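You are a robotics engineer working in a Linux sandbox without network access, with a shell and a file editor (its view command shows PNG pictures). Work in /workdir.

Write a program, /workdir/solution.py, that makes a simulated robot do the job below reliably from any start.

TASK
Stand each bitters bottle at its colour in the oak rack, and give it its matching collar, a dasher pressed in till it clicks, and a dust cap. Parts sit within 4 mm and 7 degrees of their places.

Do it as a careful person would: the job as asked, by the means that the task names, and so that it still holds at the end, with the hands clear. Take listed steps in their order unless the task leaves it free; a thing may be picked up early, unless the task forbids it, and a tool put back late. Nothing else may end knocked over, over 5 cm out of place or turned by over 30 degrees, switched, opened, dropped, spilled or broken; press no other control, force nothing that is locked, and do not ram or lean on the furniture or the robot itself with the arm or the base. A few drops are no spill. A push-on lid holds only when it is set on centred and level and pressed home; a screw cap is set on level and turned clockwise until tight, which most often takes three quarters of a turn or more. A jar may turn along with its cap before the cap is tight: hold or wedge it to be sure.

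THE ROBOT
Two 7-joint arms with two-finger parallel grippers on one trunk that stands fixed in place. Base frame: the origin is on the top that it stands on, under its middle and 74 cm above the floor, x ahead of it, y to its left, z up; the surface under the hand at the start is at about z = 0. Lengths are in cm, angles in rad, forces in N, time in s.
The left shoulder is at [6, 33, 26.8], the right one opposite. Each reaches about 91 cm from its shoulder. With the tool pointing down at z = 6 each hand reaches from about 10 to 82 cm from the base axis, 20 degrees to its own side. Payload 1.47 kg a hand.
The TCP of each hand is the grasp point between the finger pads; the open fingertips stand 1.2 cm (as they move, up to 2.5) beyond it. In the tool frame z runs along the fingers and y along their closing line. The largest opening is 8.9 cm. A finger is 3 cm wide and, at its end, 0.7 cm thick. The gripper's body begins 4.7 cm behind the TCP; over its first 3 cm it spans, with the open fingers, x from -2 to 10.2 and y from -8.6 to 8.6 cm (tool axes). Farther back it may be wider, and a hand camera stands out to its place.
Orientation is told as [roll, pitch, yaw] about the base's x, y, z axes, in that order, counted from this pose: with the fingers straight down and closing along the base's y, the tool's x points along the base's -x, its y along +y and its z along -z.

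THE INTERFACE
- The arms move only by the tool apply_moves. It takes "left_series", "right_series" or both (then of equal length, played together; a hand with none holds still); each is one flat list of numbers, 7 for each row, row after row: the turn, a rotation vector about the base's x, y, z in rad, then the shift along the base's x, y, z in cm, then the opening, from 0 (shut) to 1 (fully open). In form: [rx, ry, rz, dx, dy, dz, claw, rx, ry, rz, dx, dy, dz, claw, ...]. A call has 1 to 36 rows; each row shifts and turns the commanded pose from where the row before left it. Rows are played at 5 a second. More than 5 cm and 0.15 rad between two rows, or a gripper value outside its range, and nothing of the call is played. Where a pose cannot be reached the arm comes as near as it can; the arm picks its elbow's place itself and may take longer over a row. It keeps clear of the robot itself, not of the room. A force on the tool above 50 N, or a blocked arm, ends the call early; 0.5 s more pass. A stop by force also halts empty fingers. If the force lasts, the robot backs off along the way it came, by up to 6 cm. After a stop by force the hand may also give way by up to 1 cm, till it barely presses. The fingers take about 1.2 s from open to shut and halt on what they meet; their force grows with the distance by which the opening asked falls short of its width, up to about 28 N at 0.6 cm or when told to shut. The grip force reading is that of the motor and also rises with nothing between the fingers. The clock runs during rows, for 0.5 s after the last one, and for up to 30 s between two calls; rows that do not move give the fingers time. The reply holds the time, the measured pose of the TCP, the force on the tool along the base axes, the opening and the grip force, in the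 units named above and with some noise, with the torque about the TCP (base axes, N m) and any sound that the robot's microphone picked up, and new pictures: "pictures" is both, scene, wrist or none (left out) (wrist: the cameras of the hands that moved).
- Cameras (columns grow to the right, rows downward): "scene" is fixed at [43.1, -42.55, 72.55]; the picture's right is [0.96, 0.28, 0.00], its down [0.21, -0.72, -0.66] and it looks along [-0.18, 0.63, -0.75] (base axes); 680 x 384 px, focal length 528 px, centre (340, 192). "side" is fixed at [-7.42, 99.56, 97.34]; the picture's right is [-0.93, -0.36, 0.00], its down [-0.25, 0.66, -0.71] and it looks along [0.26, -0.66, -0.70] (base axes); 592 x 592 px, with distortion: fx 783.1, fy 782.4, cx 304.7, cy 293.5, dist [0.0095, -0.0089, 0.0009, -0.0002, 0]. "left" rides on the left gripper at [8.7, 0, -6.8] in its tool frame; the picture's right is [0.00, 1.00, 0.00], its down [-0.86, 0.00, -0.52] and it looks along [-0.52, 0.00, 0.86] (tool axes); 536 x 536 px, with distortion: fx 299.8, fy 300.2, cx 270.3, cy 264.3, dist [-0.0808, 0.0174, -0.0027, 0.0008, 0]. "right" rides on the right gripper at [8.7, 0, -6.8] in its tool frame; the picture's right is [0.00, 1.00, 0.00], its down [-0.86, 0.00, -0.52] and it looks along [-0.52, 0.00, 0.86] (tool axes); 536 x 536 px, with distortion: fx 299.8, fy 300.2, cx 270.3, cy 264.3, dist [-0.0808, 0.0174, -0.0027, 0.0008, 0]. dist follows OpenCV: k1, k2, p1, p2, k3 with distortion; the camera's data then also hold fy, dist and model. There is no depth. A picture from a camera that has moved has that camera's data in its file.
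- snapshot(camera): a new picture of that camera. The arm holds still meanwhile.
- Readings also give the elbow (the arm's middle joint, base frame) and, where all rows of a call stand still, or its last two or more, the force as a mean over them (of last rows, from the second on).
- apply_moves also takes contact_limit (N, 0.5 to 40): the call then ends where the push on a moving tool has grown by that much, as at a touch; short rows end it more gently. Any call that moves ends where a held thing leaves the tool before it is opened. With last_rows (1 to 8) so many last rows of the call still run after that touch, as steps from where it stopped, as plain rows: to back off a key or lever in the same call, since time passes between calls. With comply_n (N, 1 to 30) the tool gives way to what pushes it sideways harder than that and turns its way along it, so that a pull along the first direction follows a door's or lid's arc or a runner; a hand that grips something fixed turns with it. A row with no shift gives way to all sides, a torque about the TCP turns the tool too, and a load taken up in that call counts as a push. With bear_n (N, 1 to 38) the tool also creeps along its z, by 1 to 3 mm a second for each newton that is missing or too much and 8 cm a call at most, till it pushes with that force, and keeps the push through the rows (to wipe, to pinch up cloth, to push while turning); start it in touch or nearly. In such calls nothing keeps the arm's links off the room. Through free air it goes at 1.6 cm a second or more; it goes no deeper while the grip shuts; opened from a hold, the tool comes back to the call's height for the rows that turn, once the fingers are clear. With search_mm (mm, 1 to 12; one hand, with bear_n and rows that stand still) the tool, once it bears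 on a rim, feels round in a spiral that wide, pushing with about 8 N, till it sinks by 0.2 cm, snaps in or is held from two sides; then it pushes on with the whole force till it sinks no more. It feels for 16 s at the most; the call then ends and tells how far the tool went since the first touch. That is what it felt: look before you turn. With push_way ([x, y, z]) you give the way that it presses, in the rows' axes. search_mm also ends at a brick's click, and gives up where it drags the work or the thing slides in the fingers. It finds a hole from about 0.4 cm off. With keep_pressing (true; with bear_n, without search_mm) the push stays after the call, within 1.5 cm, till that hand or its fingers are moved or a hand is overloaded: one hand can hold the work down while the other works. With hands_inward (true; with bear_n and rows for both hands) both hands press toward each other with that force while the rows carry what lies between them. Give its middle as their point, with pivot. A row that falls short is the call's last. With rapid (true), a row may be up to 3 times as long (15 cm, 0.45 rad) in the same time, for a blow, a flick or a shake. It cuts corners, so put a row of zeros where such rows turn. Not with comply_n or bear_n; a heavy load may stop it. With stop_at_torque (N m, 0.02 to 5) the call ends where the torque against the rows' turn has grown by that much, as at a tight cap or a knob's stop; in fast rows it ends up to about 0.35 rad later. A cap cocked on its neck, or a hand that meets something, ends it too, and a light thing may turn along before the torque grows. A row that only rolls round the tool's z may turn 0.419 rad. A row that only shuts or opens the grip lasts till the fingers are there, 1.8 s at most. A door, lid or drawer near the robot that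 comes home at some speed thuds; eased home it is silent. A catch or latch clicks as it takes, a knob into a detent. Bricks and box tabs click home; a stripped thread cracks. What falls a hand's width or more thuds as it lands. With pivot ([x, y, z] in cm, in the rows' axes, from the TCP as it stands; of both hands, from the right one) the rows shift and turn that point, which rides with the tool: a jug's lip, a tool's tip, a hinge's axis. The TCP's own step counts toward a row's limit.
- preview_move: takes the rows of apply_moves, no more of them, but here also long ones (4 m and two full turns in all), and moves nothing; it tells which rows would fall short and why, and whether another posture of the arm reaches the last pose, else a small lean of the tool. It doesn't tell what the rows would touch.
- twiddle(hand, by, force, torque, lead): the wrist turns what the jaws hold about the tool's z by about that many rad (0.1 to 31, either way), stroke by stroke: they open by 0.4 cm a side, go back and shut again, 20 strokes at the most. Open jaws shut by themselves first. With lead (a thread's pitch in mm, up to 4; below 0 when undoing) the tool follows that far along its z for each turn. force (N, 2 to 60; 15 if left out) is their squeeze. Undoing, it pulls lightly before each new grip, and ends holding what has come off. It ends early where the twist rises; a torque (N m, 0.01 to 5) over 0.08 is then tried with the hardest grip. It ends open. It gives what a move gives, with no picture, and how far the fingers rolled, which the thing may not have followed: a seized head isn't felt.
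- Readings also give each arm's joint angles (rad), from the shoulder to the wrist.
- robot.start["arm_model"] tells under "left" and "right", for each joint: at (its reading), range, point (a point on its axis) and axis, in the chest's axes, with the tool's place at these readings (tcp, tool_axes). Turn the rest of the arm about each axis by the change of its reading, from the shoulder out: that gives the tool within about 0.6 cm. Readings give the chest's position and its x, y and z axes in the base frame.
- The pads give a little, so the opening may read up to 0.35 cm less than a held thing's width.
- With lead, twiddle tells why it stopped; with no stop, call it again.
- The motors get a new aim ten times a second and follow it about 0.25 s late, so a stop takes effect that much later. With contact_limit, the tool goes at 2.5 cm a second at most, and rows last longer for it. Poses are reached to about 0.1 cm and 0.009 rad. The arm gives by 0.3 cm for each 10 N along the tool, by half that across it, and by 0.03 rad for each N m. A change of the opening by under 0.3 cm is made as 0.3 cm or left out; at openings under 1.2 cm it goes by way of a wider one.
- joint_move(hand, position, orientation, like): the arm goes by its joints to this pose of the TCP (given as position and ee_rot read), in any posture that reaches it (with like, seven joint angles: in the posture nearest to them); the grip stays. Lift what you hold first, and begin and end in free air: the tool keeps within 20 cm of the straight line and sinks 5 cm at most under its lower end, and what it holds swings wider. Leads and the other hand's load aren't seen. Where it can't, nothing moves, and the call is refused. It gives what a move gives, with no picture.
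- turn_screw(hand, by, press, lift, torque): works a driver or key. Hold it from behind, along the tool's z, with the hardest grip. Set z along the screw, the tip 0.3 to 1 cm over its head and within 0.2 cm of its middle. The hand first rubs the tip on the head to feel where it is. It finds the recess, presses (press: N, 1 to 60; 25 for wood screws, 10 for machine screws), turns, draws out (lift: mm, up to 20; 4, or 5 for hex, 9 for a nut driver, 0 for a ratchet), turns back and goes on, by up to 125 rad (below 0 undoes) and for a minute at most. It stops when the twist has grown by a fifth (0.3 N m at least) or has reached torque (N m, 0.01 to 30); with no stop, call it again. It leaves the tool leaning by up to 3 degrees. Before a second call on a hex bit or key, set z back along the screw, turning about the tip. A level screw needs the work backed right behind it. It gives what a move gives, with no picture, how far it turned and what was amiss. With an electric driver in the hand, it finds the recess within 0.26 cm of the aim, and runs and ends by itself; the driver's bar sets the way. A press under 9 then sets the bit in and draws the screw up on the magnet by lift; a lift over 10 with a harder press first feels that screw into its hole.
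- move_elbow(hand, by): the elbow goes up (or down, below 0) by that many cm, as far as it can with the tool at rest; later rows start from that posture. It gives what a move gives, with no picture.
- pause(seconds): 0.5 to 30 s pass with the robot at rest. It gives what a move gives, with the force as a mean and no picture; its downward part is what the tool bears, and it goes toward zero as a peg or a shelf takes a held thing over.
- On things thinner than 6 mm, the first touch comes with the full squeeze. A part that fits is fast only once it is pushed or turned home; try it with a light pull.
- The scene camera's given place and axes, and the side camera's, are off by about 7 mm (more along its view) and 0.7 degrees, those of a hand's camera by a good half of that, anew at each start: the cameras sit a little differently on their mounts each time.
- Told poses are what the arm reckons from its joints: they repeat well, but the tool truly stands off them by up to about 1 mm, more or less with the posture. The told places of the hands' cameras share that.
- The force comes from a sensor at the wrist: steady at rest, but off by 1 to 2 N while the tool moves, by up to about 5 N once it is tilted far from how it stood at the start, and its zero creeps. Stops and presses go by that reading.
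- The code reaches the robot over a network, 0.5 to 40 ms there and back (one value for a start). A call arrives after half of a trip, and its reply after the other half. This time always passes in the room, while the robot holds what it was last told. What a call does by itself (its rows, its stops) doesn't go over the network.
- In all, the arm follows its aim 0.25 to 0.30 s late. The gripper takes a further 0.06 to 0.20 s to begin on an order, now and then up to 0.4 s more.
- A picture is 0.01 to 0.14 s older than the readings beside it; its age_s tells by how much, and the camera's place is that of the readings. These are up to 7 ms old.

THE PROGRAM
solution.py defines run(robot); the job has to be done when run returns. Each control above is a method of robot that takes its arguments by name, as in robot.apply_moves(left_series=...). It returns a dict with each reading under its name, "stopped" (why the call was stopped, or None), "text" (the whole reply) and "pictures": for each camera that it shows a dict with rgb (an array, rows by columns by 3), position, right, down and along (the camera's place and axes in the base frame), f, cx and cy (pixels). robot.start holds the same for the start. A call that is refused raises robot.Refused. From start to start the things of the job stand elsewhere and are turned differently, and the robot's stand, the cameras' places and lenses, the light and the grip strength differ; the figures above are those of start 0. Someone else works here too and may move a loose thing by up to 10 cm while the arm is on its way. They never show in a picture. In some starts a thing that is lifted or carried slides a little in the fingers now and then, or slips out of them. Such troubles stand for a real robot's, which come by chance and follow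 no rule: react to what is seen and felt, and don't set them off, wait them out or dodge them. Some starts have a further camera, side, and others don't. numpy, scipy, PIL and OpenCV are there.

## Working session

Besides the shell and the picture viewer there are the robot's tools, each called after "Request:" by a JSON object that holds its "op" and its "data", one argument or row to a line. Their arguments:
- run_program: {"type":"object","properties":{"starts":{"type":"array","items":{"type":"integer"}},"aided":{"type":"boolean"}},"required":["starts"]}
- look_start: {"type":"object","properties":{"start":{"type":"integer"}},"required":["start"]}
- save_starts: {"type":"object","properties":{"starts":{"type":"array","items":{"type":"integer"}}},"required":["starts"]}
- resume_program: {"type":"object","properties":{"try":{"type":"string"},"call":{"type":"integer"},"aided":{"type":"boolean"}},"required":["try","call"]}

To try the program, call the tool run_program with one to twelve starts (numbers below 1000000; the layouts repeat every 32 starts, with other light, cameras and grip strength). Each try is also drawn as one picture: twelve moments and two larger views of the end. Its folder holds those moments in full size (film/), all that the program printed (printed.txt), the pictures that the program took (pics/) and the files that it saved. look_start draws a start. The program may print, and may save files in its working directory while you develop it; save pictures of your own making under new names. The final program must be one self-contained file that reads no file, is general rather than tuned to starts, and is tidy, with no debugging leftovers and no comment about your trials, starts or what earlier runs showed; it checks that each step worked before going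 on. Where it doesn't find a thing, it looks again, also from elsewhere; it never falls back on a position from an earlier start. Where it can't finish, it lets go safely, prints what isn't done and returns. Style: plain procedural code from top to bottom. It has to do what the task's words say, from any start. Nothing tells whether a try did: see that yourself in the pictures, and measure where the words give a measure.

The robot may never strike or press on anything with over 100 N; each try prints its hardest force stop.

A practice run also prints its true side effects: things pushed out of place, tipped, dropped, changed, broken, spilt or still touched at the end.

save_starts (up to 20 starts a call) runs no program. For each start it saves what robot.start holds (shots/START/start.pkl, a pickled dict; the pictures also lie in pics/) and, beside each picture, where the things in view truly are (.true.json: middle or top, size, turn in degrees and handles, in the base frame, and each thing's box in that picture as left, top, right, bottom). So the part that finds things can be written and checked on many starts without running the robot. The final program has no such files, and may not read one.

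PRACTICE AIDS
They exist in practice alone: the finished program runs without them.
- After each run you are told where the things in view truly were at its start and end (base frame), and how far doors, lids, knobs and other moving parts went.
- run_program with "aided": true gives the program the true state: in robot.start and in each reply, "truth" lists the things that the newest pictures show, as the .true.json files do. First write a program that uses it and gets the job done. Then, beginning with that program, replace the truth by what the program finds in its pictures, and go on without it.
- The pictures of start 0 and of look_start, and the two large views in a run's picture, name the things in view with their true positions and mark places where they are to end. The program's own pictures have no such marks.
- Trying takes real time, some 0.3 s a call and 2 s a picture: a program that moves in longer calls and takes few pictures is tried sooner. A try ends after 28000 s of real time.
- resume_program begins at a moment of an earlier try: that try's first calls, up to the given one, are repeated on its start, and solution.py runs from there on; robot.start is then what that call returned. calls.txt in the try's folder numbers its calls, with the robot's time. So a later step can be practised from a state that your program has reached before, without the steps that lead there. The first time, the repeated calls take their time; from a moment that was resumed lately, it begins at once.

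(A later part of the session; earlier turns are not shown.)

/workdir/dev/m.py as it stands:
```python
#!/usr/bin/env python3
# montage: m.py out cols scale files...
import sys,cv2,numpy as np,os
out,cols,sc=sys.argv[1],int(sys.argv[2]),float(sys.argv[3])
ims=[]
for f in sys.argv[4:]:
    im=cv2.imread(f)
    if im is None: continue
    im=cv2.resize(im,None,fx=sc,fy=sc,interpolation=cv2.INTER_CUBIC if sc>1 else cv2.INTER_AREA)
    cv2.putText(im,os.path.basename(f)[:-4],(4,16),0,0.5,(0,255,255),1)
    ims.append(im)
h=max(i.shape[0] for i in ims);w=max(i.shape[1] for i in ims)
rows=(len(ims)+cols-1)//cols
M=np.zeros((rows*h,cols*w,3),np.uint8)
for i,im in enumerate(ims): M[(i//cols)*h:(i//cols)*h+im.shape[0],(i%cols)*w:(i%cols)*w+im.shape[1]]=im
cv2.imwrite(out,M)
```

View /workdir/dev/a.png

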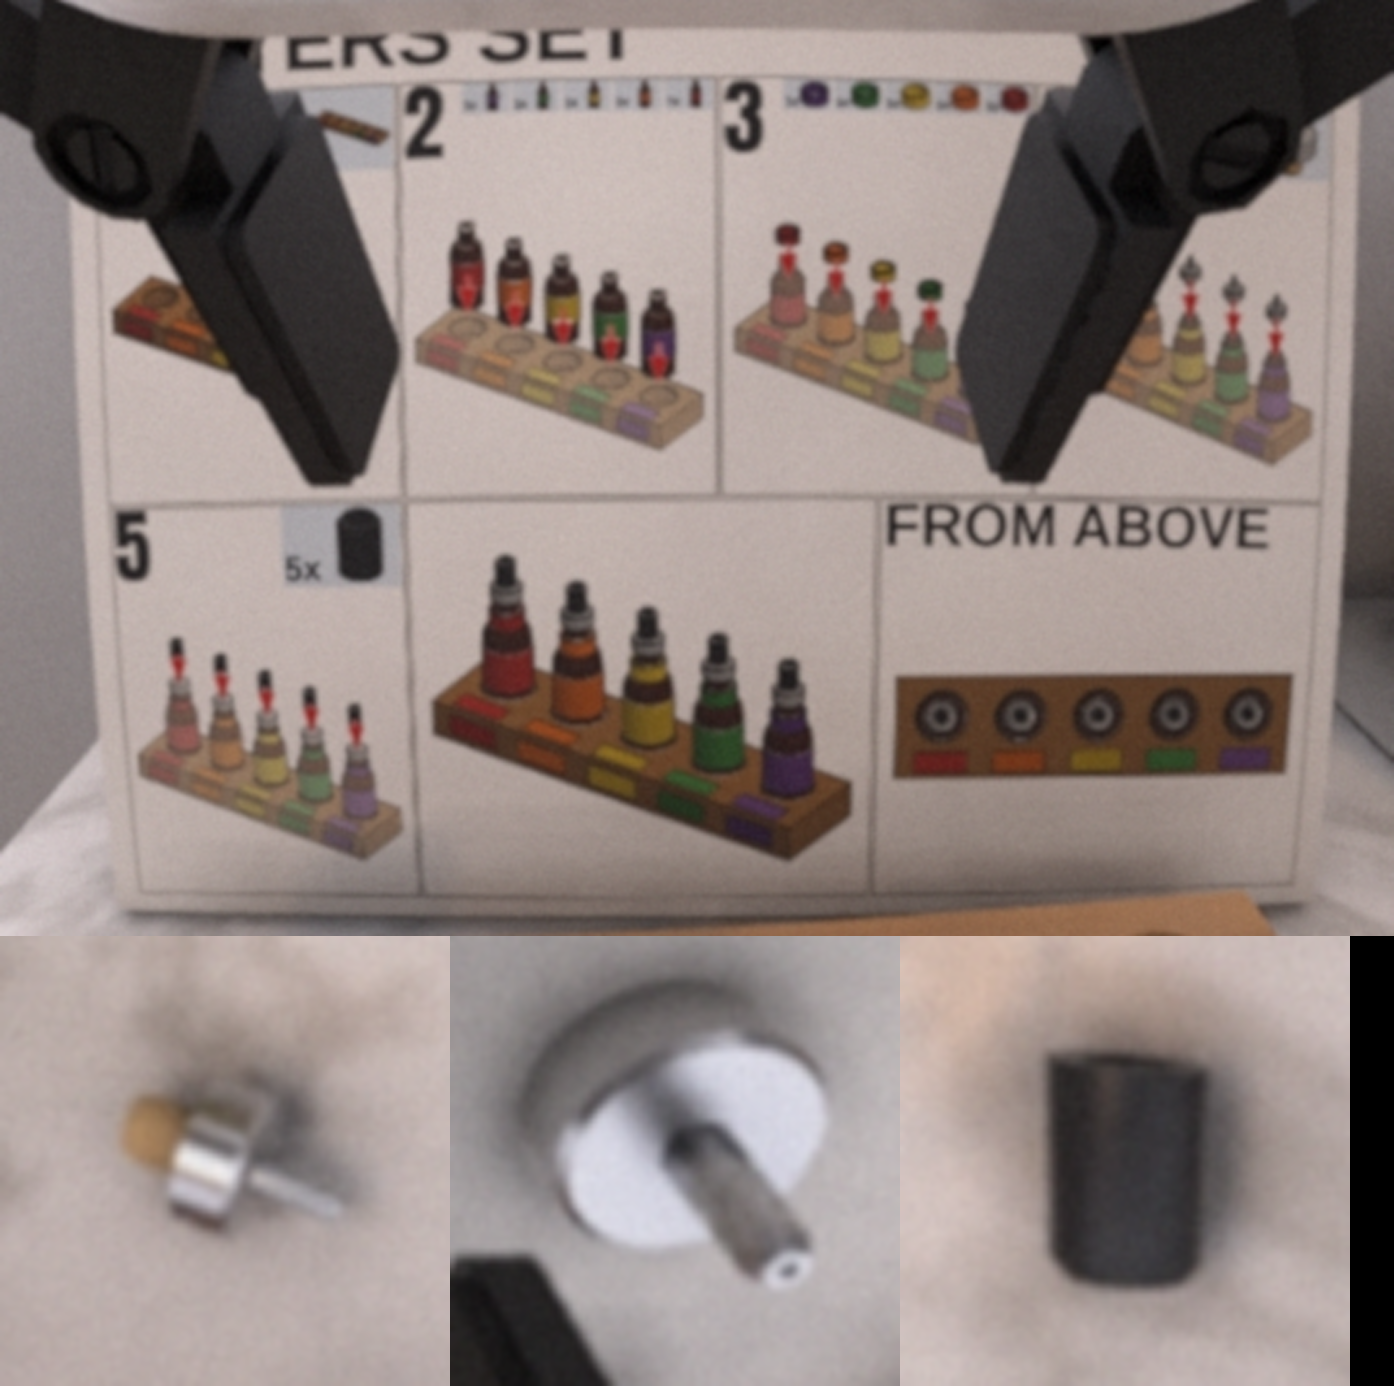

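Request:
{"op": "look_start", "data": {
  "start": 9
}}

```text
t: 0.0
left_position: [44.11, 34.98, 34.68]
left_ee_rot: [0.002, -0.002, 0.0]
left_force: [0.0, 0.0, 0.0]
left_ft_torque: [0.0, 0.0, 0.0]
left_grip_width: 8.89
left_grip_force: 0.0
left_joint angles: [-1.08, -0.515, 0.78, 2.016, 0.354, 1.51, 2.751]
left_elbow: [4.0, 21.39, 54.11]
right_position: [51.47, -2.17, 30.2]
right_ee_rot: [0.0, 0.0, 0.0]
right_force: [0.0, 0.0, 0.0]
right_ft_torque: [0.0, 0.0, 0.0]
right_grip_width: 8.89
right_grip_force: 0.1
right_joint angles: [0.267, 0.262, 0.387, 1.52, -0.099, 1.379, -2.478]
right_elbow: [17.3, -27.81, 53.8]
chest position: [-0.01, -0.01, 26.8]
chest axes: [[1.0, 0.0, 0.0], [0.0, 1.0, 0.0], [0.0, 0.0, 1.0]]
pictures: runs/004_start9/pics/000_scene.png, runs/004_start9/pics/000_right.png, runs/004_start9/pics/000_left.png, runs/004_start9/pics/000_side.png
```

```bash
cd /workdir && python3 - <<'E'
import pickle,numpy as np,json
for s in range(32):
    st=pickle.load(open(f'shots/{s}/start.pkl','rb'))
    m=st['arm_model']
    p=st['pictures']
    th=json.load(open(f'shots/{s}/pics/000_scene.true.json'))['things']
    caps=[t['centre'] for t in th if 'cap' in t['name']]
    d=[(round(np.hypot(c[0]-6,c[1]-33),1),round(np.hypot(c[0]-6,c[1]+33))) for c in caps]
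    print(s,m['left']['point'][0],m['right']['point'][0],p['scene']['position'],p['left']['rgb'].shape,p['left']['f'],p['right']['f'],p['left'].get('dist',[0])[0],sorted(d)[:2])
E
```

```text
0 [6.0, 33.0, 0.0] [6.0, -33.0, 0.0] [ 43.1  -42.55  72.55] (536, 536, 3) 299.8 299.8 -0.0808 [(np.float64(14.2), 55), (np.float64(15.0), 59)]
1 [6.0, 33.0, 0.0] [6.0, -33.0, 0.0] [-16.25 -18.9   76.75] (536, 536, 3) 299.8 299.8 -0.0808 [(np.float64(14.0), 64), (np.float64(14.9), 77)]
2 [6.0, 33.0, 0.0] [6.0, -33.0, 0.0] [-18.81 -30.    68.6 ] (536, 536, 3) 299.8 299.8 -0.0808 [(np.float64(13.4), 60), (np.float64(15.7), 68)]
3 [6.0, 33.0, 0.0] [6.0, -33.0, 0.0] [-10.06 -27.91  81.66] (536, 536, 3) 299.8 299.8 -0.0808 [(np.float64(16.6), 54), (np.float64(20.0), 49)]
4 [6.0, 33.0, 0.0] [6.0, -33.0, 0.0] [ -7.51 -25.8   75.56] (536, 536, 3) 299.8 299.8 -0.0808 [(np.float64(11.8), 69), (np.float64(12.8), 74)]
5 [6.0, 33.0, 0.0] [6.0, -33.0, 0.0] [-14.25 -33.1   72.13] (536, 536, 3) 299.8 299.8 -0.0808 [(np.float64(10.9), 60), (np.float64(18.3), 66)]
6 [6.0, 33.0, 0.0] [6.0, -33.0, 0.0] [-25.35 -31.53  62.09] (536, 536, 3) 299.8 299.8 -0.0808 [(np.float64(14.3), 67), (np.float64(19.3), 64)]
7 [6.0, 33.0, 0.0] [6.0, -33.0, 0.0] [ -9.62 -30.95  80.5 ] (536, 536, 3) 299.8 299.8 -0.0808 [(np.float64(12.6), 73), (np.float64(13.4), 59)]
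8 [6.0, 33.0, 0.0] [6.0, -33.0, 0.0] [ 7.57 96.65 57.76] (536, 536, 3) 299.8 299.8 -0.0808 [(np.float64(14.1), 65), (np.float64(15.8), 80)]
9 [6.0, 33.0, 0.0] [6.0, -33.0, 0.0] [-17.49 -29.52  75.97] (536, 536, 3) 299.8 299.8 -0.0808 [(np.float64(10.9), 65), (np.float64(13.8), 69)]
10 [6.0, 33.0, 0.0] [6.0, -33.0, 0.0] [-12.9  -23.1   72.68] (536, 536, 3) 299.8 299.8 -0.0808 [(np.float64(10.8), 64), (np.float64(15.4), 59)]
11 [6.0, 33.0, 0.0] [6.0, -33.0, 0.0] [40.42 91.67 63.54] (536, 536, 3) 299.8 299.8 -0.0808 [(np.float64(10.6), 59), (np.float64(10.8), 65)]
12 [6.0, 33.0, 0.0] [6.0, -33.0, 0.0] [ -2.12 -27.58  78.58] (536, 536, 3) 299.8 299.8 -0.0808 [(np.float64(11.4), 63), (np.float64(11.5), 69)]
13 [6.0, 33.0, 0.0] [6.0, -33.0, 0.0] [  1.77 -27.83  76.63] (536, 536, 3) 299.8 299.8 -0.0808 [(np.float64(10.9), 63), (np.float64(16.0), 70)]
14 [6.0, 33.0, 0.0] [6.0, -33.0, 0.0] [ 14.63 -53.54  59.57] (536, 536, 3) 299.8 299.8 -0.0808 [(np.float64(11.7), 64), (np.float64(15.7), 72)]
15 [6.0, 33.0, 0.0] [6.0, -33.0, 0.0] [-13.27 -32.17  74.39] (536, 536, 3) 299.8 299.8 -0.0808 [(np.float64(13.5), 65), (np.float64(13.7), 56)]
16 [6.0, 33.0, 0.0] [6.0, -33.0, 0.0] [-15.41 -21.75  80.74] (536, 536, 3) 299.8 299.8 -0.0808 [(np.float64(10.9), 61), (np.float64(12.8), 59)]
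17 [6.0, 33.0, 0.0] [6.0, -33.0, 0.0] [ -9.12 -26.49  75.95] (536, 536, 3) 299.8 299.8 -0.0808 [(np.float64(11.4), 69), (np.float64(11.8), 64)]
18 [6.0, 33.0, 0.0] [6.0, -33.0, 0.0] [  0.61 -19.81  86.04] (536, 536, 3) 299.8 299.8 -0.0808 [(np.float64(13.1), 76), (np.float64(13.2), 69)]
19 [6.0, 33.0, 0.0] [6.0, -33.0, 0.0] [-23.4  -22.66  66.3 ] (536, 536, 3) 299.8 299.8 -0.0808 [(np.float64(13.5), 63), (np.float64(15.3), 79)]
20 [6.0, 33.0, 0.0] [6.0, -33.0, 0.0] [ -8.78 -30.75  77.43] (536, 536, 3) 299.8 299.8 -0.0808 [(np.float64(10.9), 59), (np.float64(17.9), 52)]
21 [6.0, 33.0, 0.0] [6.0, -33.0, 0.0] [12.59 79.65 59.88] (536, 536, 3) 299.8 299.8 -0.0808 [(np.float64(13.7), 58), (np.float64(13.7), 64)]
22 [6.0, 33.0, 0.0] [6.0, -33.0, 0.0] [-27.53 -30.72  73.22] (536, 536, 3) 299.8 299.8 -0.0808 [(np.float64(11.7), 65), (np.float64(13.2), 56)]
23 [6.0, 33.0, 0.0] [6.0, -33.0, 0.0] [-17.92 -22.96  72.55] (536, 536, 3) 299.8 299.8 -0.0808 [(np.float64(10.0), 67), (np.float64(10.6), 70)]
24 [6.0, 33.0, 0.0] [6.0, -33.0, 0.0] [ -9.78 -30.3   72.3 ] (536, 536, 3) 299.8 299.8 -0.0808 [(np.float64(9.8), 65), (np.float64(15.2), 63)]
25 [6.0, 33.0, 0.0] [6.0, -33.0, 0.0] [-14.47 -31.06  74.51] (536, 536, 3) 299.8 299.8 -0.0808 [(np.float64(16.0), 63), (np.float64(16.2), 67)]
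26 [6.0, 33.0, 0.0] [6.0, -33.0, 0.0] [ 57.99 -47.22  58.92] (536, 536, 3) 299.8 299.8 -0.0808 [(np.float64(13.0), 56), (np.float64(14.0), 65)]
27 [6.0, 33.0, 0.0] [6.0, -33.0, 0.0] [  0.56 -23.42  73.34] (536, 536, 3) 299.8 299.8 -0.0808 [(np.float64(10.6), 76), (np.float64(15.0), 80)]
28 [6.0, 33.0, 0.0] [6.0, -33.0, 0.0] [43.36 96.13 74.39] (536, 536, 3) 299.8 299.8 -0.0808 [(np.float64(9.5), 64), (np.float64(14.0), 75)]
29 [6.0, 33.0, 0.0] [6.0, -33.0, 0.0] [ -6.37 -29.16  70.64] (536, 536, 3) 299.8 299.8 -0.0808 [(np.float64(11.3), 63), (np.float64(14.8), 58)]
30 [6.0, 33.0, 0.0] [6.0, -33.0, 0.0] [-17.24 -28.05  78.44] (536, 536, 3) 299.8 299.8 -0.0808 [(np.float64(10.8), 70), (np.float64(12.9), 60)]
31 [6.0, 33.0, 0.0] [6.0, -33.0, 0.0] [ -8.47 -26.75  83.69] (536, 536, 3) 299.8 299.8 -0.0808 [(np.float64(16.0), 60), (np.float64(17.8), 54)]
```

```bash
cd /workdir && cat > solution.py <<'E'
import numpy as np, cv2, json, time
from scipy.spatial.transform import Rotation as Rot
R0=np.diag([-1.,1.,-1.])
def rot_of(e): return Rot.from_euler('xyz',e).as_matrix()@R0
def run(robot):
    S={'r':robot.start}
    def pose(h):
        r=S['r']; return np.array(r[h+'_position']),rot_of(r[h+'_ee_rot'])
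    def rows(p0,Rr,p,R,g,n=None):
        d=np.array(p)-p0; w=Rot.from_matrix(R@Rr.T).as_rotvec()
        n=n or int(max(1,np.ceil(np.linalg.norm(d)/4),np.ceil(np.linalg.norm(w)/0.12)))
        return [float(x) for x in list(np.r_[w/n,d/n,g])*n]
    def go(h,p,R,g=1.0,pics=None,**kw):
        kw[h+'_series']=rows(*pose(h),p,R,g)
        if pics: kw['pictures']=pics
        t=time.time()
        S['r']=robot.apply_moves(**kw)
        print('go',h,np.round(p,2),'->',S['r'][h+'_position'],S['r'][h+'_ee_rot'],S['r'][h+'_joint angles'],S['r']['stopped'],S['r']['t'],round(time.time()-t,2))
        return S['r']
    def ori(pitch=0,yaw=0): return Rot.from_euler('z',yaw).as_matrix()@Rot.from_euler('y',pitch).as_matrix()@R0
    def prev(h,ps):
        p0,Rr=pose(h); s=[]
        for p,R in ps:
            s+=rows(p0,Rr,p,R,0.4,1); p0,Rr=np.array(p),R
        t=time.time()
        r=robot.preview_move(**{h+'_series':s})
        print('PREVIEW',round(time.time()-t,2),{k:v for k,v in r.items() if k not in('truth',)})
    r=go('right',[40,-25,35],ori())
    prev('left',[([30,33,25],ori(0,-1.57)),([16,33,15],ori(0,-1.57)),([16,33,3],ori(0,-1.57))])
    prev('left',[([30,33,25],ori(0,-1.57)),([22,33,15],ori(0,-1.57)),([22,33,3],ori(0,-1.57))])
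    prev('left',[([30,33,25],ori(0,-1.57)),([30,33,25],ori(0,-3)),([24,33,15],ori(-0.5,-3)),([16,33,3],ori(-0.5,-3))])
    prev('left',[([30,33,25],ori(0,1.57))])
    prev('right',[([20,0,25],ori(0,0)),([16,33,15],ori(0,0)),([16,33,3],ori(0,0))])
    prev('right',[([20,0,25],ori(0,0)),([16,43,15],ori(0,0)),([16,43,3],ori(0,0))])
    t=time.time()
    r=robot.joint_move(hand='left',position=[35,33,28],orientation=[0,0,-1.57],like=[0,-0.6,0,2.2,0,1.3,1.57])
    print(time.time()-t,r['text']); S['r']=r
    # is the row's origin the commanded or the measured pose?
    for i in range(4):
        r=robot.apply_moves(left_series=[0,0,0,0,0,0,1]); print(r['left_position'],r['left_ee_rot'],r['t'])
    for i in range(3):
        r=robot.apply_moves(left_series=[0,0,0,4,0,0,1]*2); print(r['left_position'],r['left_ee_rot'],r['t'])
        r=robot.apply_moves(left_series=[0,0,0,0,0,0,1]); print(r['left_position'],r['left_ee_rot'],r['t'])
        r=robot.apply_moves(left_series=[0,0,0,-4,0,0,1]*2); print(r['left_position'],r['left_ee_rot'],r['t'])
        r=robot.pause(seconds=0.5); print(r['left_position'],r['left_ee_rot'],r['t'])
    S['r']=r
    for i in range(6):
        r=robot.apply_moves(left_series=[0,0,0,0.03,0,0,1]); print(r['left_position'],r['left_ee_rot'],r['t'])
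    for g in (0.6,0.45,0.3,0.2,0.0):
        r=robot.apply_moves(left_series=[0,0,0,0,0,0,g],pictures='wrist'); print(g,r['left_position'],r['left_grip_width'],r['left_grip_force'],r['t'])
    print({k:v for k,v in r['pictures']['left'].items() if k!='rgb'})
    S['r']=r
    # look at the left gripper with the right camera
    r=go('left',[38,12,30],ori(0,-1.57),g=0.35)
    r=go('right',[36,-12,36],ori(-1.0,1.57),pics='both')
    r=go('left',[38,12,30],ori(0,-3.1),g=0.35)
    robot.snapshot(camera='right')
    r=go('left',[38,12,30],ori(0,-3.1),g=1)
    r=go('left',[38,12,30],ori(0,-4.7),g=1)
    robot.snapshot(camera='right')
E
```

```text
(no output)
```

Request:
{"op": "run_program", "data": {
  "starts": [2]
}}

```text
start 2: the program ran to its end; ended at 44 s after 42 calls; force stops 0; side effects: none; picture: runs/005_start2/film.png
truly, at the start (base frame, cm): oak bitters rack middle [46.0, 13.5, 1.7], turned -87.0 degrees; red bitters bottle middle [27.9, -10.1, 5.2], turned -179.0 degrees; red collar middle [36.3, 18.3, 2.5], turned -89.0 degrees; black dust cap middle [21.7, 33.1, 1.1], turned 109.0 degrees; orange bitters bottle middle [37.9, -8.4, 5.2], turned -76.0 degrees; orange collar middle [36.1, 36.3, 2.5], turned -89.0 degrees; black dust cap middle [17.2, 25.7, 1.1], turned -42.0 degrees; yellow bitters bottle middle [16.6, 0.6, 5.2], turned -101.0 degrees; yellow collar middle [36.4, 12.3, 2.5], turned -89.0 degrees; black dust cap middle [26.0, 25.3, 2.9], turned -120.0 degrees; green bitters bottle middle [21.3, -8.1, 5.2], turned -25.0 degrees; green collar middle [36.3, 24.3, 2.5], turned -89.0 degrees; black dust cap middle [17.7, 14.8, 0.8], turned 83.0 degrees; purple bitters bottle middle [35.0, 3.9, 5.2], turned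 -79.0 degrees; purple collar middle [36.2, 30.3, 2.5], turned -89.0 degrees; black dust cap middle [14.7, 7.0, 1.1], turned -26.0 degrees
truly, at the end (base frame, cm): oak bitters rack middle [46.0, 13.5, 1.7], turned -87.0 degrees; red bitters bottle middle [27.9, -10.1, 5.2], turned -179.0 degrees; red collar middle [36.3, 18.3, 2.5], turned -89.0 degrees; black dust cap middle [21.7, 33.1, 1.1], turned 109.0 degrees; orange bitters bottle middle [37.9, -8.4, 5.2], turned -76.0 degrees; orange collar middle [36.1, 36.3, 2.5], turned -89.0 degrees; black dust cap middle [17.2, 25.7, 1.1], turned -42.0 degrees; yellow bitters bottle middle [16.6, 0.6, 5.2], turned -101.0 degrees; yellow collar middle [36.4, 12.3, 2.5], turned -89.0 degrees; black dust cap middle [26.0, 25.3, 2.9], turned -120.0 degrees; green bitters bottle middle [21.3, -8.1, 5.2], turned -25.0 degrees; green collar middle [36.3, 24.3, 2.5], turned -89.0 degrees; black dust cap middle [17.7, 14.8, 0.8], turned 83.0 degrees; purple bitters bottle middle [35.0, 3.9, 5.2], turned -79.0 degrees; purple collar middle [36.2, 30.3, 2.5], turned -89.0 degrees; black dust cap middle [14.7, 7.0, 1.1], turned -26.0 degrees
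rce: [0.0, -0.4, 0.1]
right_ft_torque: [0.05, 0.01, 0.01]
right_grip_width: 8.88
right_grip_force: 0.0
right_joint angles: [0.271, -0.436, -0.031, 2.114, -0.012, 1.464, -2.899]
right_elbow: [-1.3, -35.2, 55.6]
chest position: [0.01, -0.03, 26.79]
chest axes: [[1.0, 0.0, 0.0], [0.0, 1.0, 0.0], [0.0, 0.0, 1.0]]
[35.0, 33.0, 28.01] [0.0, -0.005, -1.568] 5.1
[35.0, 33.0, 28.01] [0.0, -0.005, -1.568] 5.8
[35.0, 33.0, 28.01] [0.0, -0.005, -1.568] 6.6
[35.0, 33.0, 28.01] [0.0, -0.005, -1.568] 7.3
[43.02, 32.99, 27.99] [0.0, 0.0, -1.567] 9.1
[43.02, 32.99, 28.0] [0.0, 0.0, -1.567] 9.9
[34.93, 33.01, 28.0] [0.004, 0.0, -1.567] 10.8
[34.91, 33.0, 28.0] [0.0, 0.0, -1.566] 11.8
[43.02, 33.06, 28.03] [-0.003, 0.0, -1.567] 12.8
[42.97, 33.01, 28.02] [0.0, 0.0, -1.567] 13.6
[35.1, 33.01, 28.01] [0.0, 0.0, -1.567] 15.3
[35.1, 33.01, 28.0] [0.0, 0.0, -1.567] 16.3
[43.05, 32.98, 28.0] [-0.002, 0.0, -1.567] 17.4
[43.05, 32.98, 27.98] [0.0, 0.0, -1.566] 18.2
[35.01, 32.97, 27.94] [0.004, 0.0, -1.567] 19.2
[35.06, 32.97, 27.98] [0.0, 0.0, -1.567] 20.2
[35.06, 32.97, 27.98] [0.0, 0.0, -1.567] 20.9
[35.06, 32.97, 27.98] [0.0, 0.0, -1.567] 21.7
[35.16, 33.04, 28.04] [0.0, 0.0, -1.566] 22.6
[35.15, 33.03, 28.05] [0.0, 0.0, -1.567] 23.4
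[35.15, 33.03, 28.05] [0.0, 0.0, -1.567] 24.1
[35.28, 33.01, 28.02] [0.0, 0.0, -1.566] 24.9
0.6 [35.28, 33.01, 28.02] 5.29 0.1 26.3
0.45 [35.28, 33.01, 28.02] 4.0 0.2 27.4
0.3 [35.28, 33.01, 28.01] 2.67 0.0 28.6
0.2 [35.28, 33.01, 28.01] 1.81 0.0 29.8
0.0 [35.28, 33.01, 28.01] 0.0 22.5 30.9
{'position': array([35.28, 41.66, 34.76]), 'right': array([1.e+00, 5.e-03, 5.e-04]), 'down': array([ 0.004, -0.856,  0.517]), 'along': array([ 0.003, -0.517, -0.856]), 'f': 299.8, 'cx': 270.3, 'cy': 264.3, 'fy': 300.2, 'dist': array([-0.0808,  0.0174, -0.0027,  0.0008,  0.    ]), 'model': 'radial', 'age_s': 0.039}
go left [38 12 30] -> [37.91, 11.97, 30.01] [0.0, 0.002, -1.574] [-0.157, -0.415, 0.616, 2.157, 0.241, 1.337, 1.93] None 32.9 0.84
go right [ 36 -12  36] -> [36.39, -13.51, 36.06] [0.138, -0.881, 1.274] [2.089, -2.018, -0.723, 2.468, -1.121, 1.545, -3.061] None 36.4 2.53
go left [38 12 30] -> [38.03, 12.0, 29.98] [0.0, -0.004, -3.103] [0.117, -0.354, 0.394, 2.159, 0.14, 1.316, 0.49] None 39.6 1.3
go left [38 12 30] -> [38.03, 12.0, 29.98] [0.0, -0.003, -3.094] [0.115, -0.354, 0.396, 2.159, 0.14, 1.316, 0.499] None 40.9 0.52
go left [38 12 30] -> [37.99, 11.99, 30.02] [0.0, 0.003, 1.576] [0.363, -0.333, 0.185, 2.164, 0.065, 1.306, -1.044] None 44.3 1.29
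```

```bash
cd /workdir && head -22 runs/005_start2/printed.txt | cut -c1-1500; ls runs/005_start2/pics/*.png; P=runs/005_start2/pics; python3 dev/m.py dev/a.png 3 1 $(ls $P/*.png | grep -v 000_ | grep -v side | grep -v scene)
```

```text
go right [ 40 -25  35] -> [39.93, -24.99, 34.92] [0.002, 0.0, 0.0] [0.271, -0.436, -0.031, 2.114, -0.01, 1.463, -2.899] None 2.1 0.97
PREVIEW 0.27 {'stopped': None, 'text': "left hand would fall short: row 2, 3 (row 2: the arm would meet the robot's body; short by 6.5 cm and 0.0 rad; no clear posture reaches the last pose from here)", 'left hand would fall short': "row 2, 3 (row 2: the arm would meet the robot's body; short by 6.5 cm and 0.0 rad; no clear posture reaches the last pose from here)", 'pictures': {}}
PREVIEW 0.27 {'stopped': None, 'text': 'left hand would fall short: row 3 (row 3: joint 2, 4 at its end (1 is at the shoulder); short by 3.7 cm and 0.0 rad; no clear posture reaches the last pose from here; it does with the tool turned by [0.0, 0.262, 0.0] rad about the base axes)', 'left hand would fall short': 'row 3 (row 3: joint 2, 4 at its end (1 is at the shoulder); short by 3.7 cm and 0.0 rad; no clear posture reaches the last pose from here; it does with the tool turned by [0.0, 0.262, 0.0] rad about the base axes)', 'pictures': {}}
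PREVIEW 0.07 {'stopped': None, 'text': 'every row is in reach', 'every row is in reach': '', 'pictures': {}}
PREVIEW 0.2 {'stopped': None, 'text': 'left hand would fall short: row 1 (row 1: joint 2, 7 at its end (1 is at the shoulder); short by 0.4 cm and 0.052 rad; another posture of the arm reaches the last pose)', 'left hand would fall short': 'row 1 (row 1: joint 2, 7 at its end (1 is at the shoulder); short by 0.4 cm and 0.052 rad; another posture of the arm reaches the last pose)', 'pictures': {}}
PREVIEW 0.29 {'stopped': None, 'text': 'right hand would fall short: row 2, 3 (row 2: the arm would meet the other arm; short by 17.5 cm and 0.0 rad; no clear posture reaches the last pose from here)', 'right hand would fall short': 'row 2, 3 (row 2: the arm would meet the other arm; short by 17.5 cm and 0.0 rad; no clear posture reaches the last pose from here)', 'pictures': {}}
PREVIEW 0.29 {'stopped': None, 'text': 'right hand would fall short: row 2, 3 (row 2: the arm would meet the other arm; short by 26.6 cm and 0.0 rad; no clear posture reaches the last pose from here)', 'right hand would fall short': 'row 2, 3 (row 2: the arm would meet the other arm; short by 26.6 cm and 0.0 rad; no clear posture reaches the last pose from here)', 'pictures': {}}
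0.9138658046722412 t: 4.3
left_position: [34.98, 32.99, 28.0]
left_ee_rot: [0.0, -0.005, -1.569]
left_force: [0.2, 0.5, 0.3]
left_ft_torque: [-0.08, 0.03, 0.01]
left_grip_width: 8.88
left_grip_force: 0.0
left_joint angles: [-0.241, -0.67, 0.182, 2.463, 0.12, 1.342, 1.447]
left_elbow: [-7.5, 28.7, 53.03]
right_position: [39.92, -24.99, 34.91]
right_ee_rot: [0.002, 0.0, 0.0]
right_force: [0.0, -0.4, 0.1]
right_ft_torque: [0.05, 0.01, 0.01]
right_grip_width: 8.88
right_grip_force: 0.0
runs/005_start2/pics/000_left.png
runs/005_start2/pics/000_right.png
runs/005_start2/pics/000_scene.png
runs/005_start2/pics/000_side.png
runs/005_start2/pics/035_left.png
runs/005_start2/pics/036_left.png
runs/005_start2/pics/038_left.png
runs/005_start2/pics/039_left.png
runs/005_start2/pics/040_left.png
runs/005_start2/pics/043_right.png
runs/005_start2/pics/043_scene.png
runs/005_start2/pics/045_right.png
runs/005_start2/pics/049_right.png
```

View /workdir/dev/a.png

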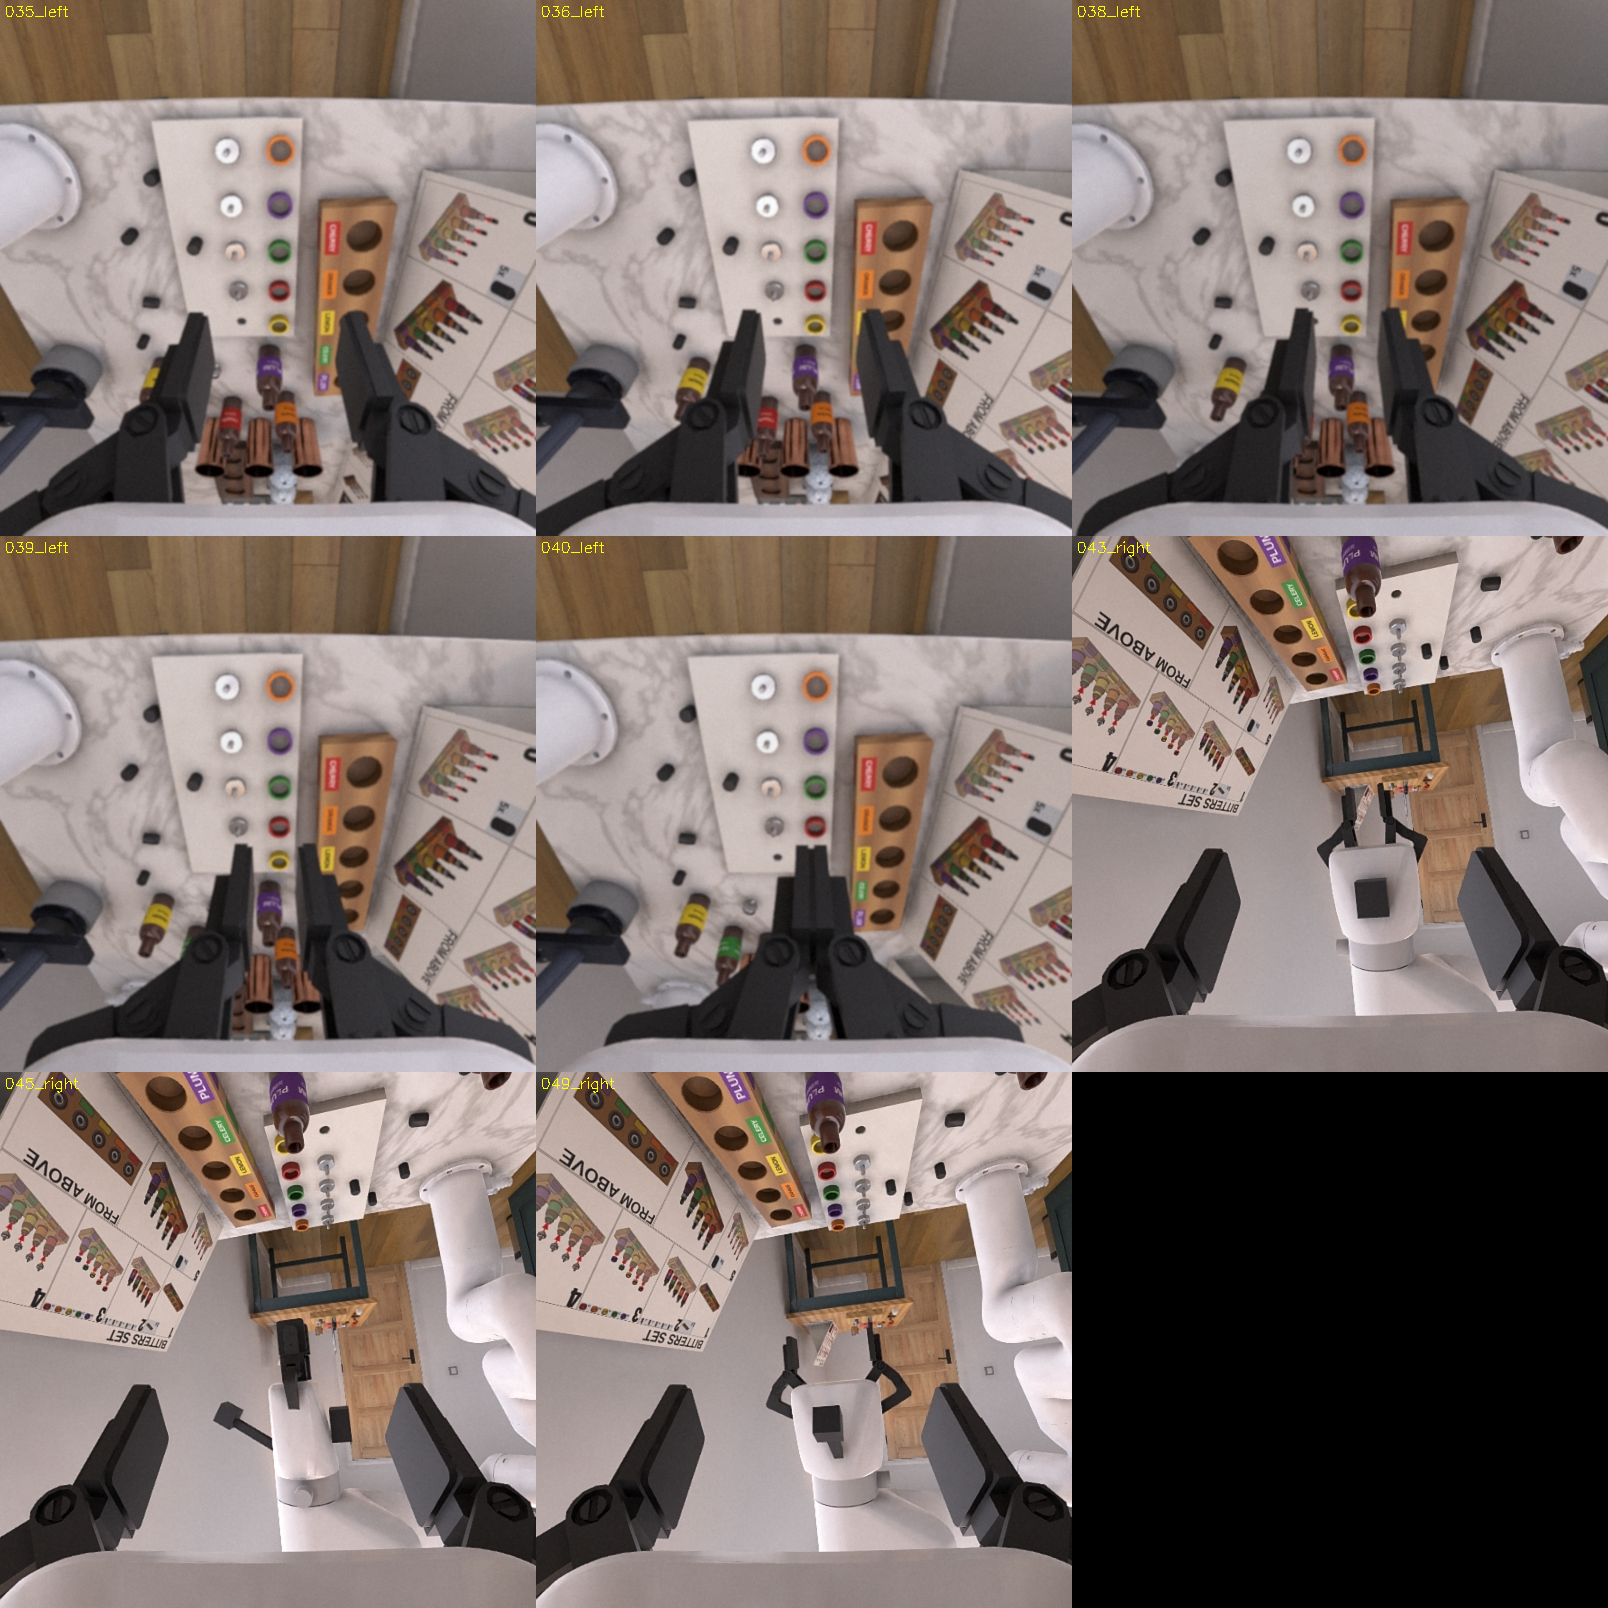

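```bash
cd /workdir && python3 - <<'E'
import pickle,numpy as np,json
from scipy.spatial.transform import Rotation as Rot
np.set_printoptions(precision=4,suppress=True,linewidth=200)
R0=np.diag([-1.,1.,-1.])
for s in range(10):
    st=pickle.load(open(f'shots/{s}/start.pkl','rb'))
    for h in ('left','right'):
        m=st['arm_model'][h]; p=st['pictures'][h]
        R=np.array(m['tool_axes']).T; t=np.array(st[h+'_position'])
        C=np.array([p['right'],p['down'],p['along']])
        print(s,h,R.T@(p['position']-t),(C@R)[2],(C@R)[0], np.array(m['tcp'])+st['chest position']-t, st[h+'_ee_rot'],Rot.from_matrix(R@R0.T).as_euler('xyz'))
E
```

```text
0 left [ 8.6626  0.0679 -6.7265] [-0.5167 -0.      0.8561] [0.0003 1.     0.0002] [0. 0. 0.] [0.002, 0.0, 0.002] [0.0015 0.0004 0.0009]
0 right [ 8.6788 -0.1877 -6.8718] [-0.5167  0.0003  0.8561] [ 0.0005  1.     -0.    ] [-0.01 -0.02 -0.01] [0.0, 0.0, 0.002] [ 0.0004 -0.0002  0.0011]
1 left [ 8.61   -0.0876 -6.74  ] [-0.5163  0.0004  0.8564] [-0.0007  1.     -0.0009] [ 0.01 -0.02  0.  ] [0.0, 0.0, 0.0] [ 0.0001 -0.      0.0002]
1 right [ 8.8117  0.1414 -6.9206] [-0.516   0.0003  0.8566] [-0.0006  1.     -0.0009] [-0.02 -0.03  0.01] [0.0, -0.002, 0.0] [ 0.0002 -0.0012 -0.    ]
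2 left [ 8.6086 -0.045  -6.7617] [-0.5176  0.001   0.8556] [ 0.0004  1.     -0.0009] [ 0.01 -0.04 -0.01] [0.0, 0.0, 0.0] [-0.0001 -0.0002 -0.0005]
2 right [ 8.7941  0.0492 -6.8347] [-0.5177  0.0009  0.8555] [ 0.0004  1.     -0.0009] [ 0.   -0.02 -0.03] [0.0, 0.0, 0.0] [0.0007 0.0006 0.0005]
3 left [ 8.6034  0.0627 -6.7546] [-0.5164  0.0012  0.8563] [ 0.0007  1.     -0.001 ] [ 0.01 -0.01 -0.01] [0.0, -0.003, -0.002] [-0.0006 -0.004  -0.0027]
3 right [ 8.7118 -0.1827 -6.9054] [-0.5168  0.0011  0.8561] [ 0.0008  1.     -0.0008] [ 0.   -0.01  0.  ] [0.0, 0.002, 0.0] [0.0008 0.0017 0.0002]
4 left [ 8.6714 -0.0425 -6.7682] [-0.5178  0.0001  0.8555] [-0.0002  1.     -0.0001] [-0.   -0.03  0.  ] [0.0, 0.0, 0.0] [-0.0005  0.0002  0.0001]
4 right [ 8.6527  0.163  -6.85  ] [-0.5178 -0.0003  0.8556] [-0.0002  1.      0.0001] [-0.02  0.    0.  ] [-0.002, -0.001, -0.002] [-0.0023 -0.0011 -0.0013]
5 left [ 8.7093 -0.0215 -6.7509] [-0.517   0.0005  0.8561] [ 0.0006  1.     -0.0002] [ 0.02 -0.04  0.  ] [0.0, 0.0, 0.0] [-0.0001 -0.0001 -0.0001]
5 right [ 8.5288  0.1244 -6.9018] [-0.5167  0.0003  0.8561] [ 0.0003  1.     -0.0003] [-0.01 -0.03  0.02] [-0.002, 0.0, 0.0] [-0.0009 -0.0002 -0.0011]
6 left [ 8.6166 -0.0204 -6.7743] [-0.5169  0.0001  0.8561] [-0.0003  1.     -0.0004] [-0.02 -0.01  0.01] [0.0, 0.0, 0.0] [ 0.0004 -0.0005  0.0008]
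6 right [ 8.7704  0.0064 -6.8423] [-0.5168  0.0002  0.8561] [-0.0003  1.     -0.0004] [-0.02  0.    0.01] [-0.002, -0.002, 0.0] [-0.0013 -0.0014  0.0006]
7 left [ 8.6701  0.0744 -6.74  ] [-0.5171  0.0008  0.8559] [ 0.0002  1.     -0.0008] [0.01 0.01 0.  ] [0.0, 0.0, 0.0] [ 0.0002  0.     -0.0008]
7 right [ 8.5902 -0.1596 -6.8721] [-0.517   0.0005  0.8559] [-0.      1.     -0.0006] [0. 0. 0.] [0.0, -0.002, -0.002] [ 0.0001 -0.0014 -0.0012]
8 left [ 8.7887 -0.0097 -6.7018] [-0.5164 -0.001   0.8562] [0.0002 1.     0.0011] [0.   0.02 0.  ] [0.0, 0.0, 0.0] [ 0.0003 -0.0002 -0.0002]
8 right [ 8.5079  0.1019 -6.8925] [-0.5163 -0.0009  0.8565] [0.0002 1.     0.0011] [ 0. -0.  0.] [0.0, 0.0, 0.0] [ 0.0004 -0.0003 -0.0001]
9 left [ 8.7258  0.0134 -6.7583] [-0.5164  0.0001  0.8563] [0.0001 1.     0.    ] [-0.02  0.01  0.01] [0.002, -0.002, 0.0] [ 0.0009 -0.0021 -0.0003]
9 right [ 8.5266  0.059  -6.8843] [-0.5164 -0.0001  0.8565] [0.0002 1.     0.0002] [ 0.   -0.02  0.01] [0.0, 0.0, 0.0] [ 0.0001 -0.0005 -0.0002]
```

```bash
mkdir -p /workdir/dev/src && cd /workdir && cat > dev/survey_main.py <<'E'
import numpy as np, cv2, json, time, pickle
from scipy.spatial.transform import Rotation as Rot
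R0=np.diag([-1.,1.,-1.])
BASE={'left':np.array([6,33.]),'right':np.array([6,-33.])}
def rot_of(e): return Rot.from_euler('xyz',e).as_matrix()@R0
def rv(v): return Rot.from_rotvec(v).as_matrix()
def to_arm(h,p,R):
    d=p[:2]-BASE[h]; az=np.arctan2(d[1],d[0])
    M=rv([0,0,-az])@R@R0.T
    z=M[:,2]; ax=np.array([-z[1],z[0],0]); n=np.linalg.norm(ax)
    t=ax/max(n,1e-9)*np.arctan2(n,z[2])
    Y=rv(-t)@M
    s=(-np.arctan2(Y[1,0],Y[0,0]))%(2*np.pi)
    return np.array([az,np.linalg.norm(d),p[2],t[0],t[1],s])
def from_arm(h,c):
    p=np.r_[BASE[h]+c[1]*np.array([np.cos(c[0]),np.sin(c[0])]),c[2]]
    return p,rv([0,0,c[0]])@rv([c[3],c[4],0])@rv([0,0,-c[5]])@R0
def run(robot):
    S={'r':robot.start}; log=[]
    cmd={h:(np.array(robot.start[h+'_position']),rot_of(robot.start[h+'_ee_rot'])) for h in BASE}
    def ori(pitch=0,yaw=0): return Rot.from_euler('z',yaw).as_matrix()@Rot.from_euler('y',pitch).as_matrix()@R0
    def go(h,p,R,g=1.0,pics=None):
        a=to_arm(h,*cmd[h]); b=to_arm(h,np.array(p,float),R)
        j7=S['r'][h+'_joint angles'][6]*(1 if h=='left' else -1)
        a[5]+=2*np.pi*np.round((np.pi-j7-a[5])/(2*np.pi))
        for n in range(1,200):
            P=[from_arm(h,a+(b-a)*k/n) for k in range(n+1)]
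            rows=[np.r_[Rot.from_matrix(P[k+1][1]@P[k][1].T).as_rotvec(),P[k+1][0]-P[k][0],g] for k in range(n)]
            if all(np.linalg.norm(r[:3])<0.14 and np.linalg.norm(r[3:6])<4.5 for r in rows): break
        rows+=[np.r_[np.zeros(6),g]]
        for i in range(0,len(rows),36):
            kw={h+'_series':[float(x) for x in np.ravel(rows[i:i+36])]}
            if pics and i+36>=len(rows): kw['pictures']=pics
            r=S['r']=robot.apply_moves(**kw)
        cmd[h]=P[-1]
        err=np.array(r[h+'_position'])-p
        print('go',h,np.round(p,2),'err',err.round(2),Rot.from_matrix(rot_of(r[h+'_ee_rot'])@R.T).as_rotvec().round(3),r[h+'_joint angles'],r['stopped'],r['t'])
        if np.linalg.norm(err)>0.5: print(r['text']); cmd[h]=(np.array(r[h+'_position']),rot_of(r[h+'_ee_rot']))
        if pics: log.append((h,r))
    go('right',[32,-40,34],ori(0,-1.0))
    go('left',[34,46,24],ori(0.5,-0.5),pics='wrist')
    go('left',[32,44,24],ori(0,-1.6),pics='wrist')
    go('left',[37,34,20],ori(0,-3.0),pics='wrist')
    go('left',[37,14,22],ori(0,-3.3),pics='wrist')
    go('left',[30,8,24],ori(0,-4.6),pics='wrist')
    go('left',[32,-4,26],ori(0.3,-4.0),pics='wrist')
    go('left',[22,2,28],ori(0.5,-2.2),pics='wrist')
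    go('left',[40,6,26],ori(0.5,-1.3),pics='wrist')
    go('left',[38,24,24],ori(0.5,-1.0),pics='wrist')
    go('left',[38,24,24],ori(0.5,-1.0),g=0.35,pics='wrist')
    go('left',[20,62,32],ori(0,-0.5))
    go('right',[34,-4,26],ori(0.5,0),pics='wrist')
    go('right',[28,10,26],ori(0.0,-1.2),pics='wrist')
    go('right',[38,22,24],ori(0.0,-2.8),pics='wrist')
    go('right',[30,6,24],ori(0.4,-4.4),pics='wrist')
    pickle.dump((robot.start,log),open('log.pkl','wb'))
E
cp dev/survey_main.py solution.py
```

```text
(no output)
```

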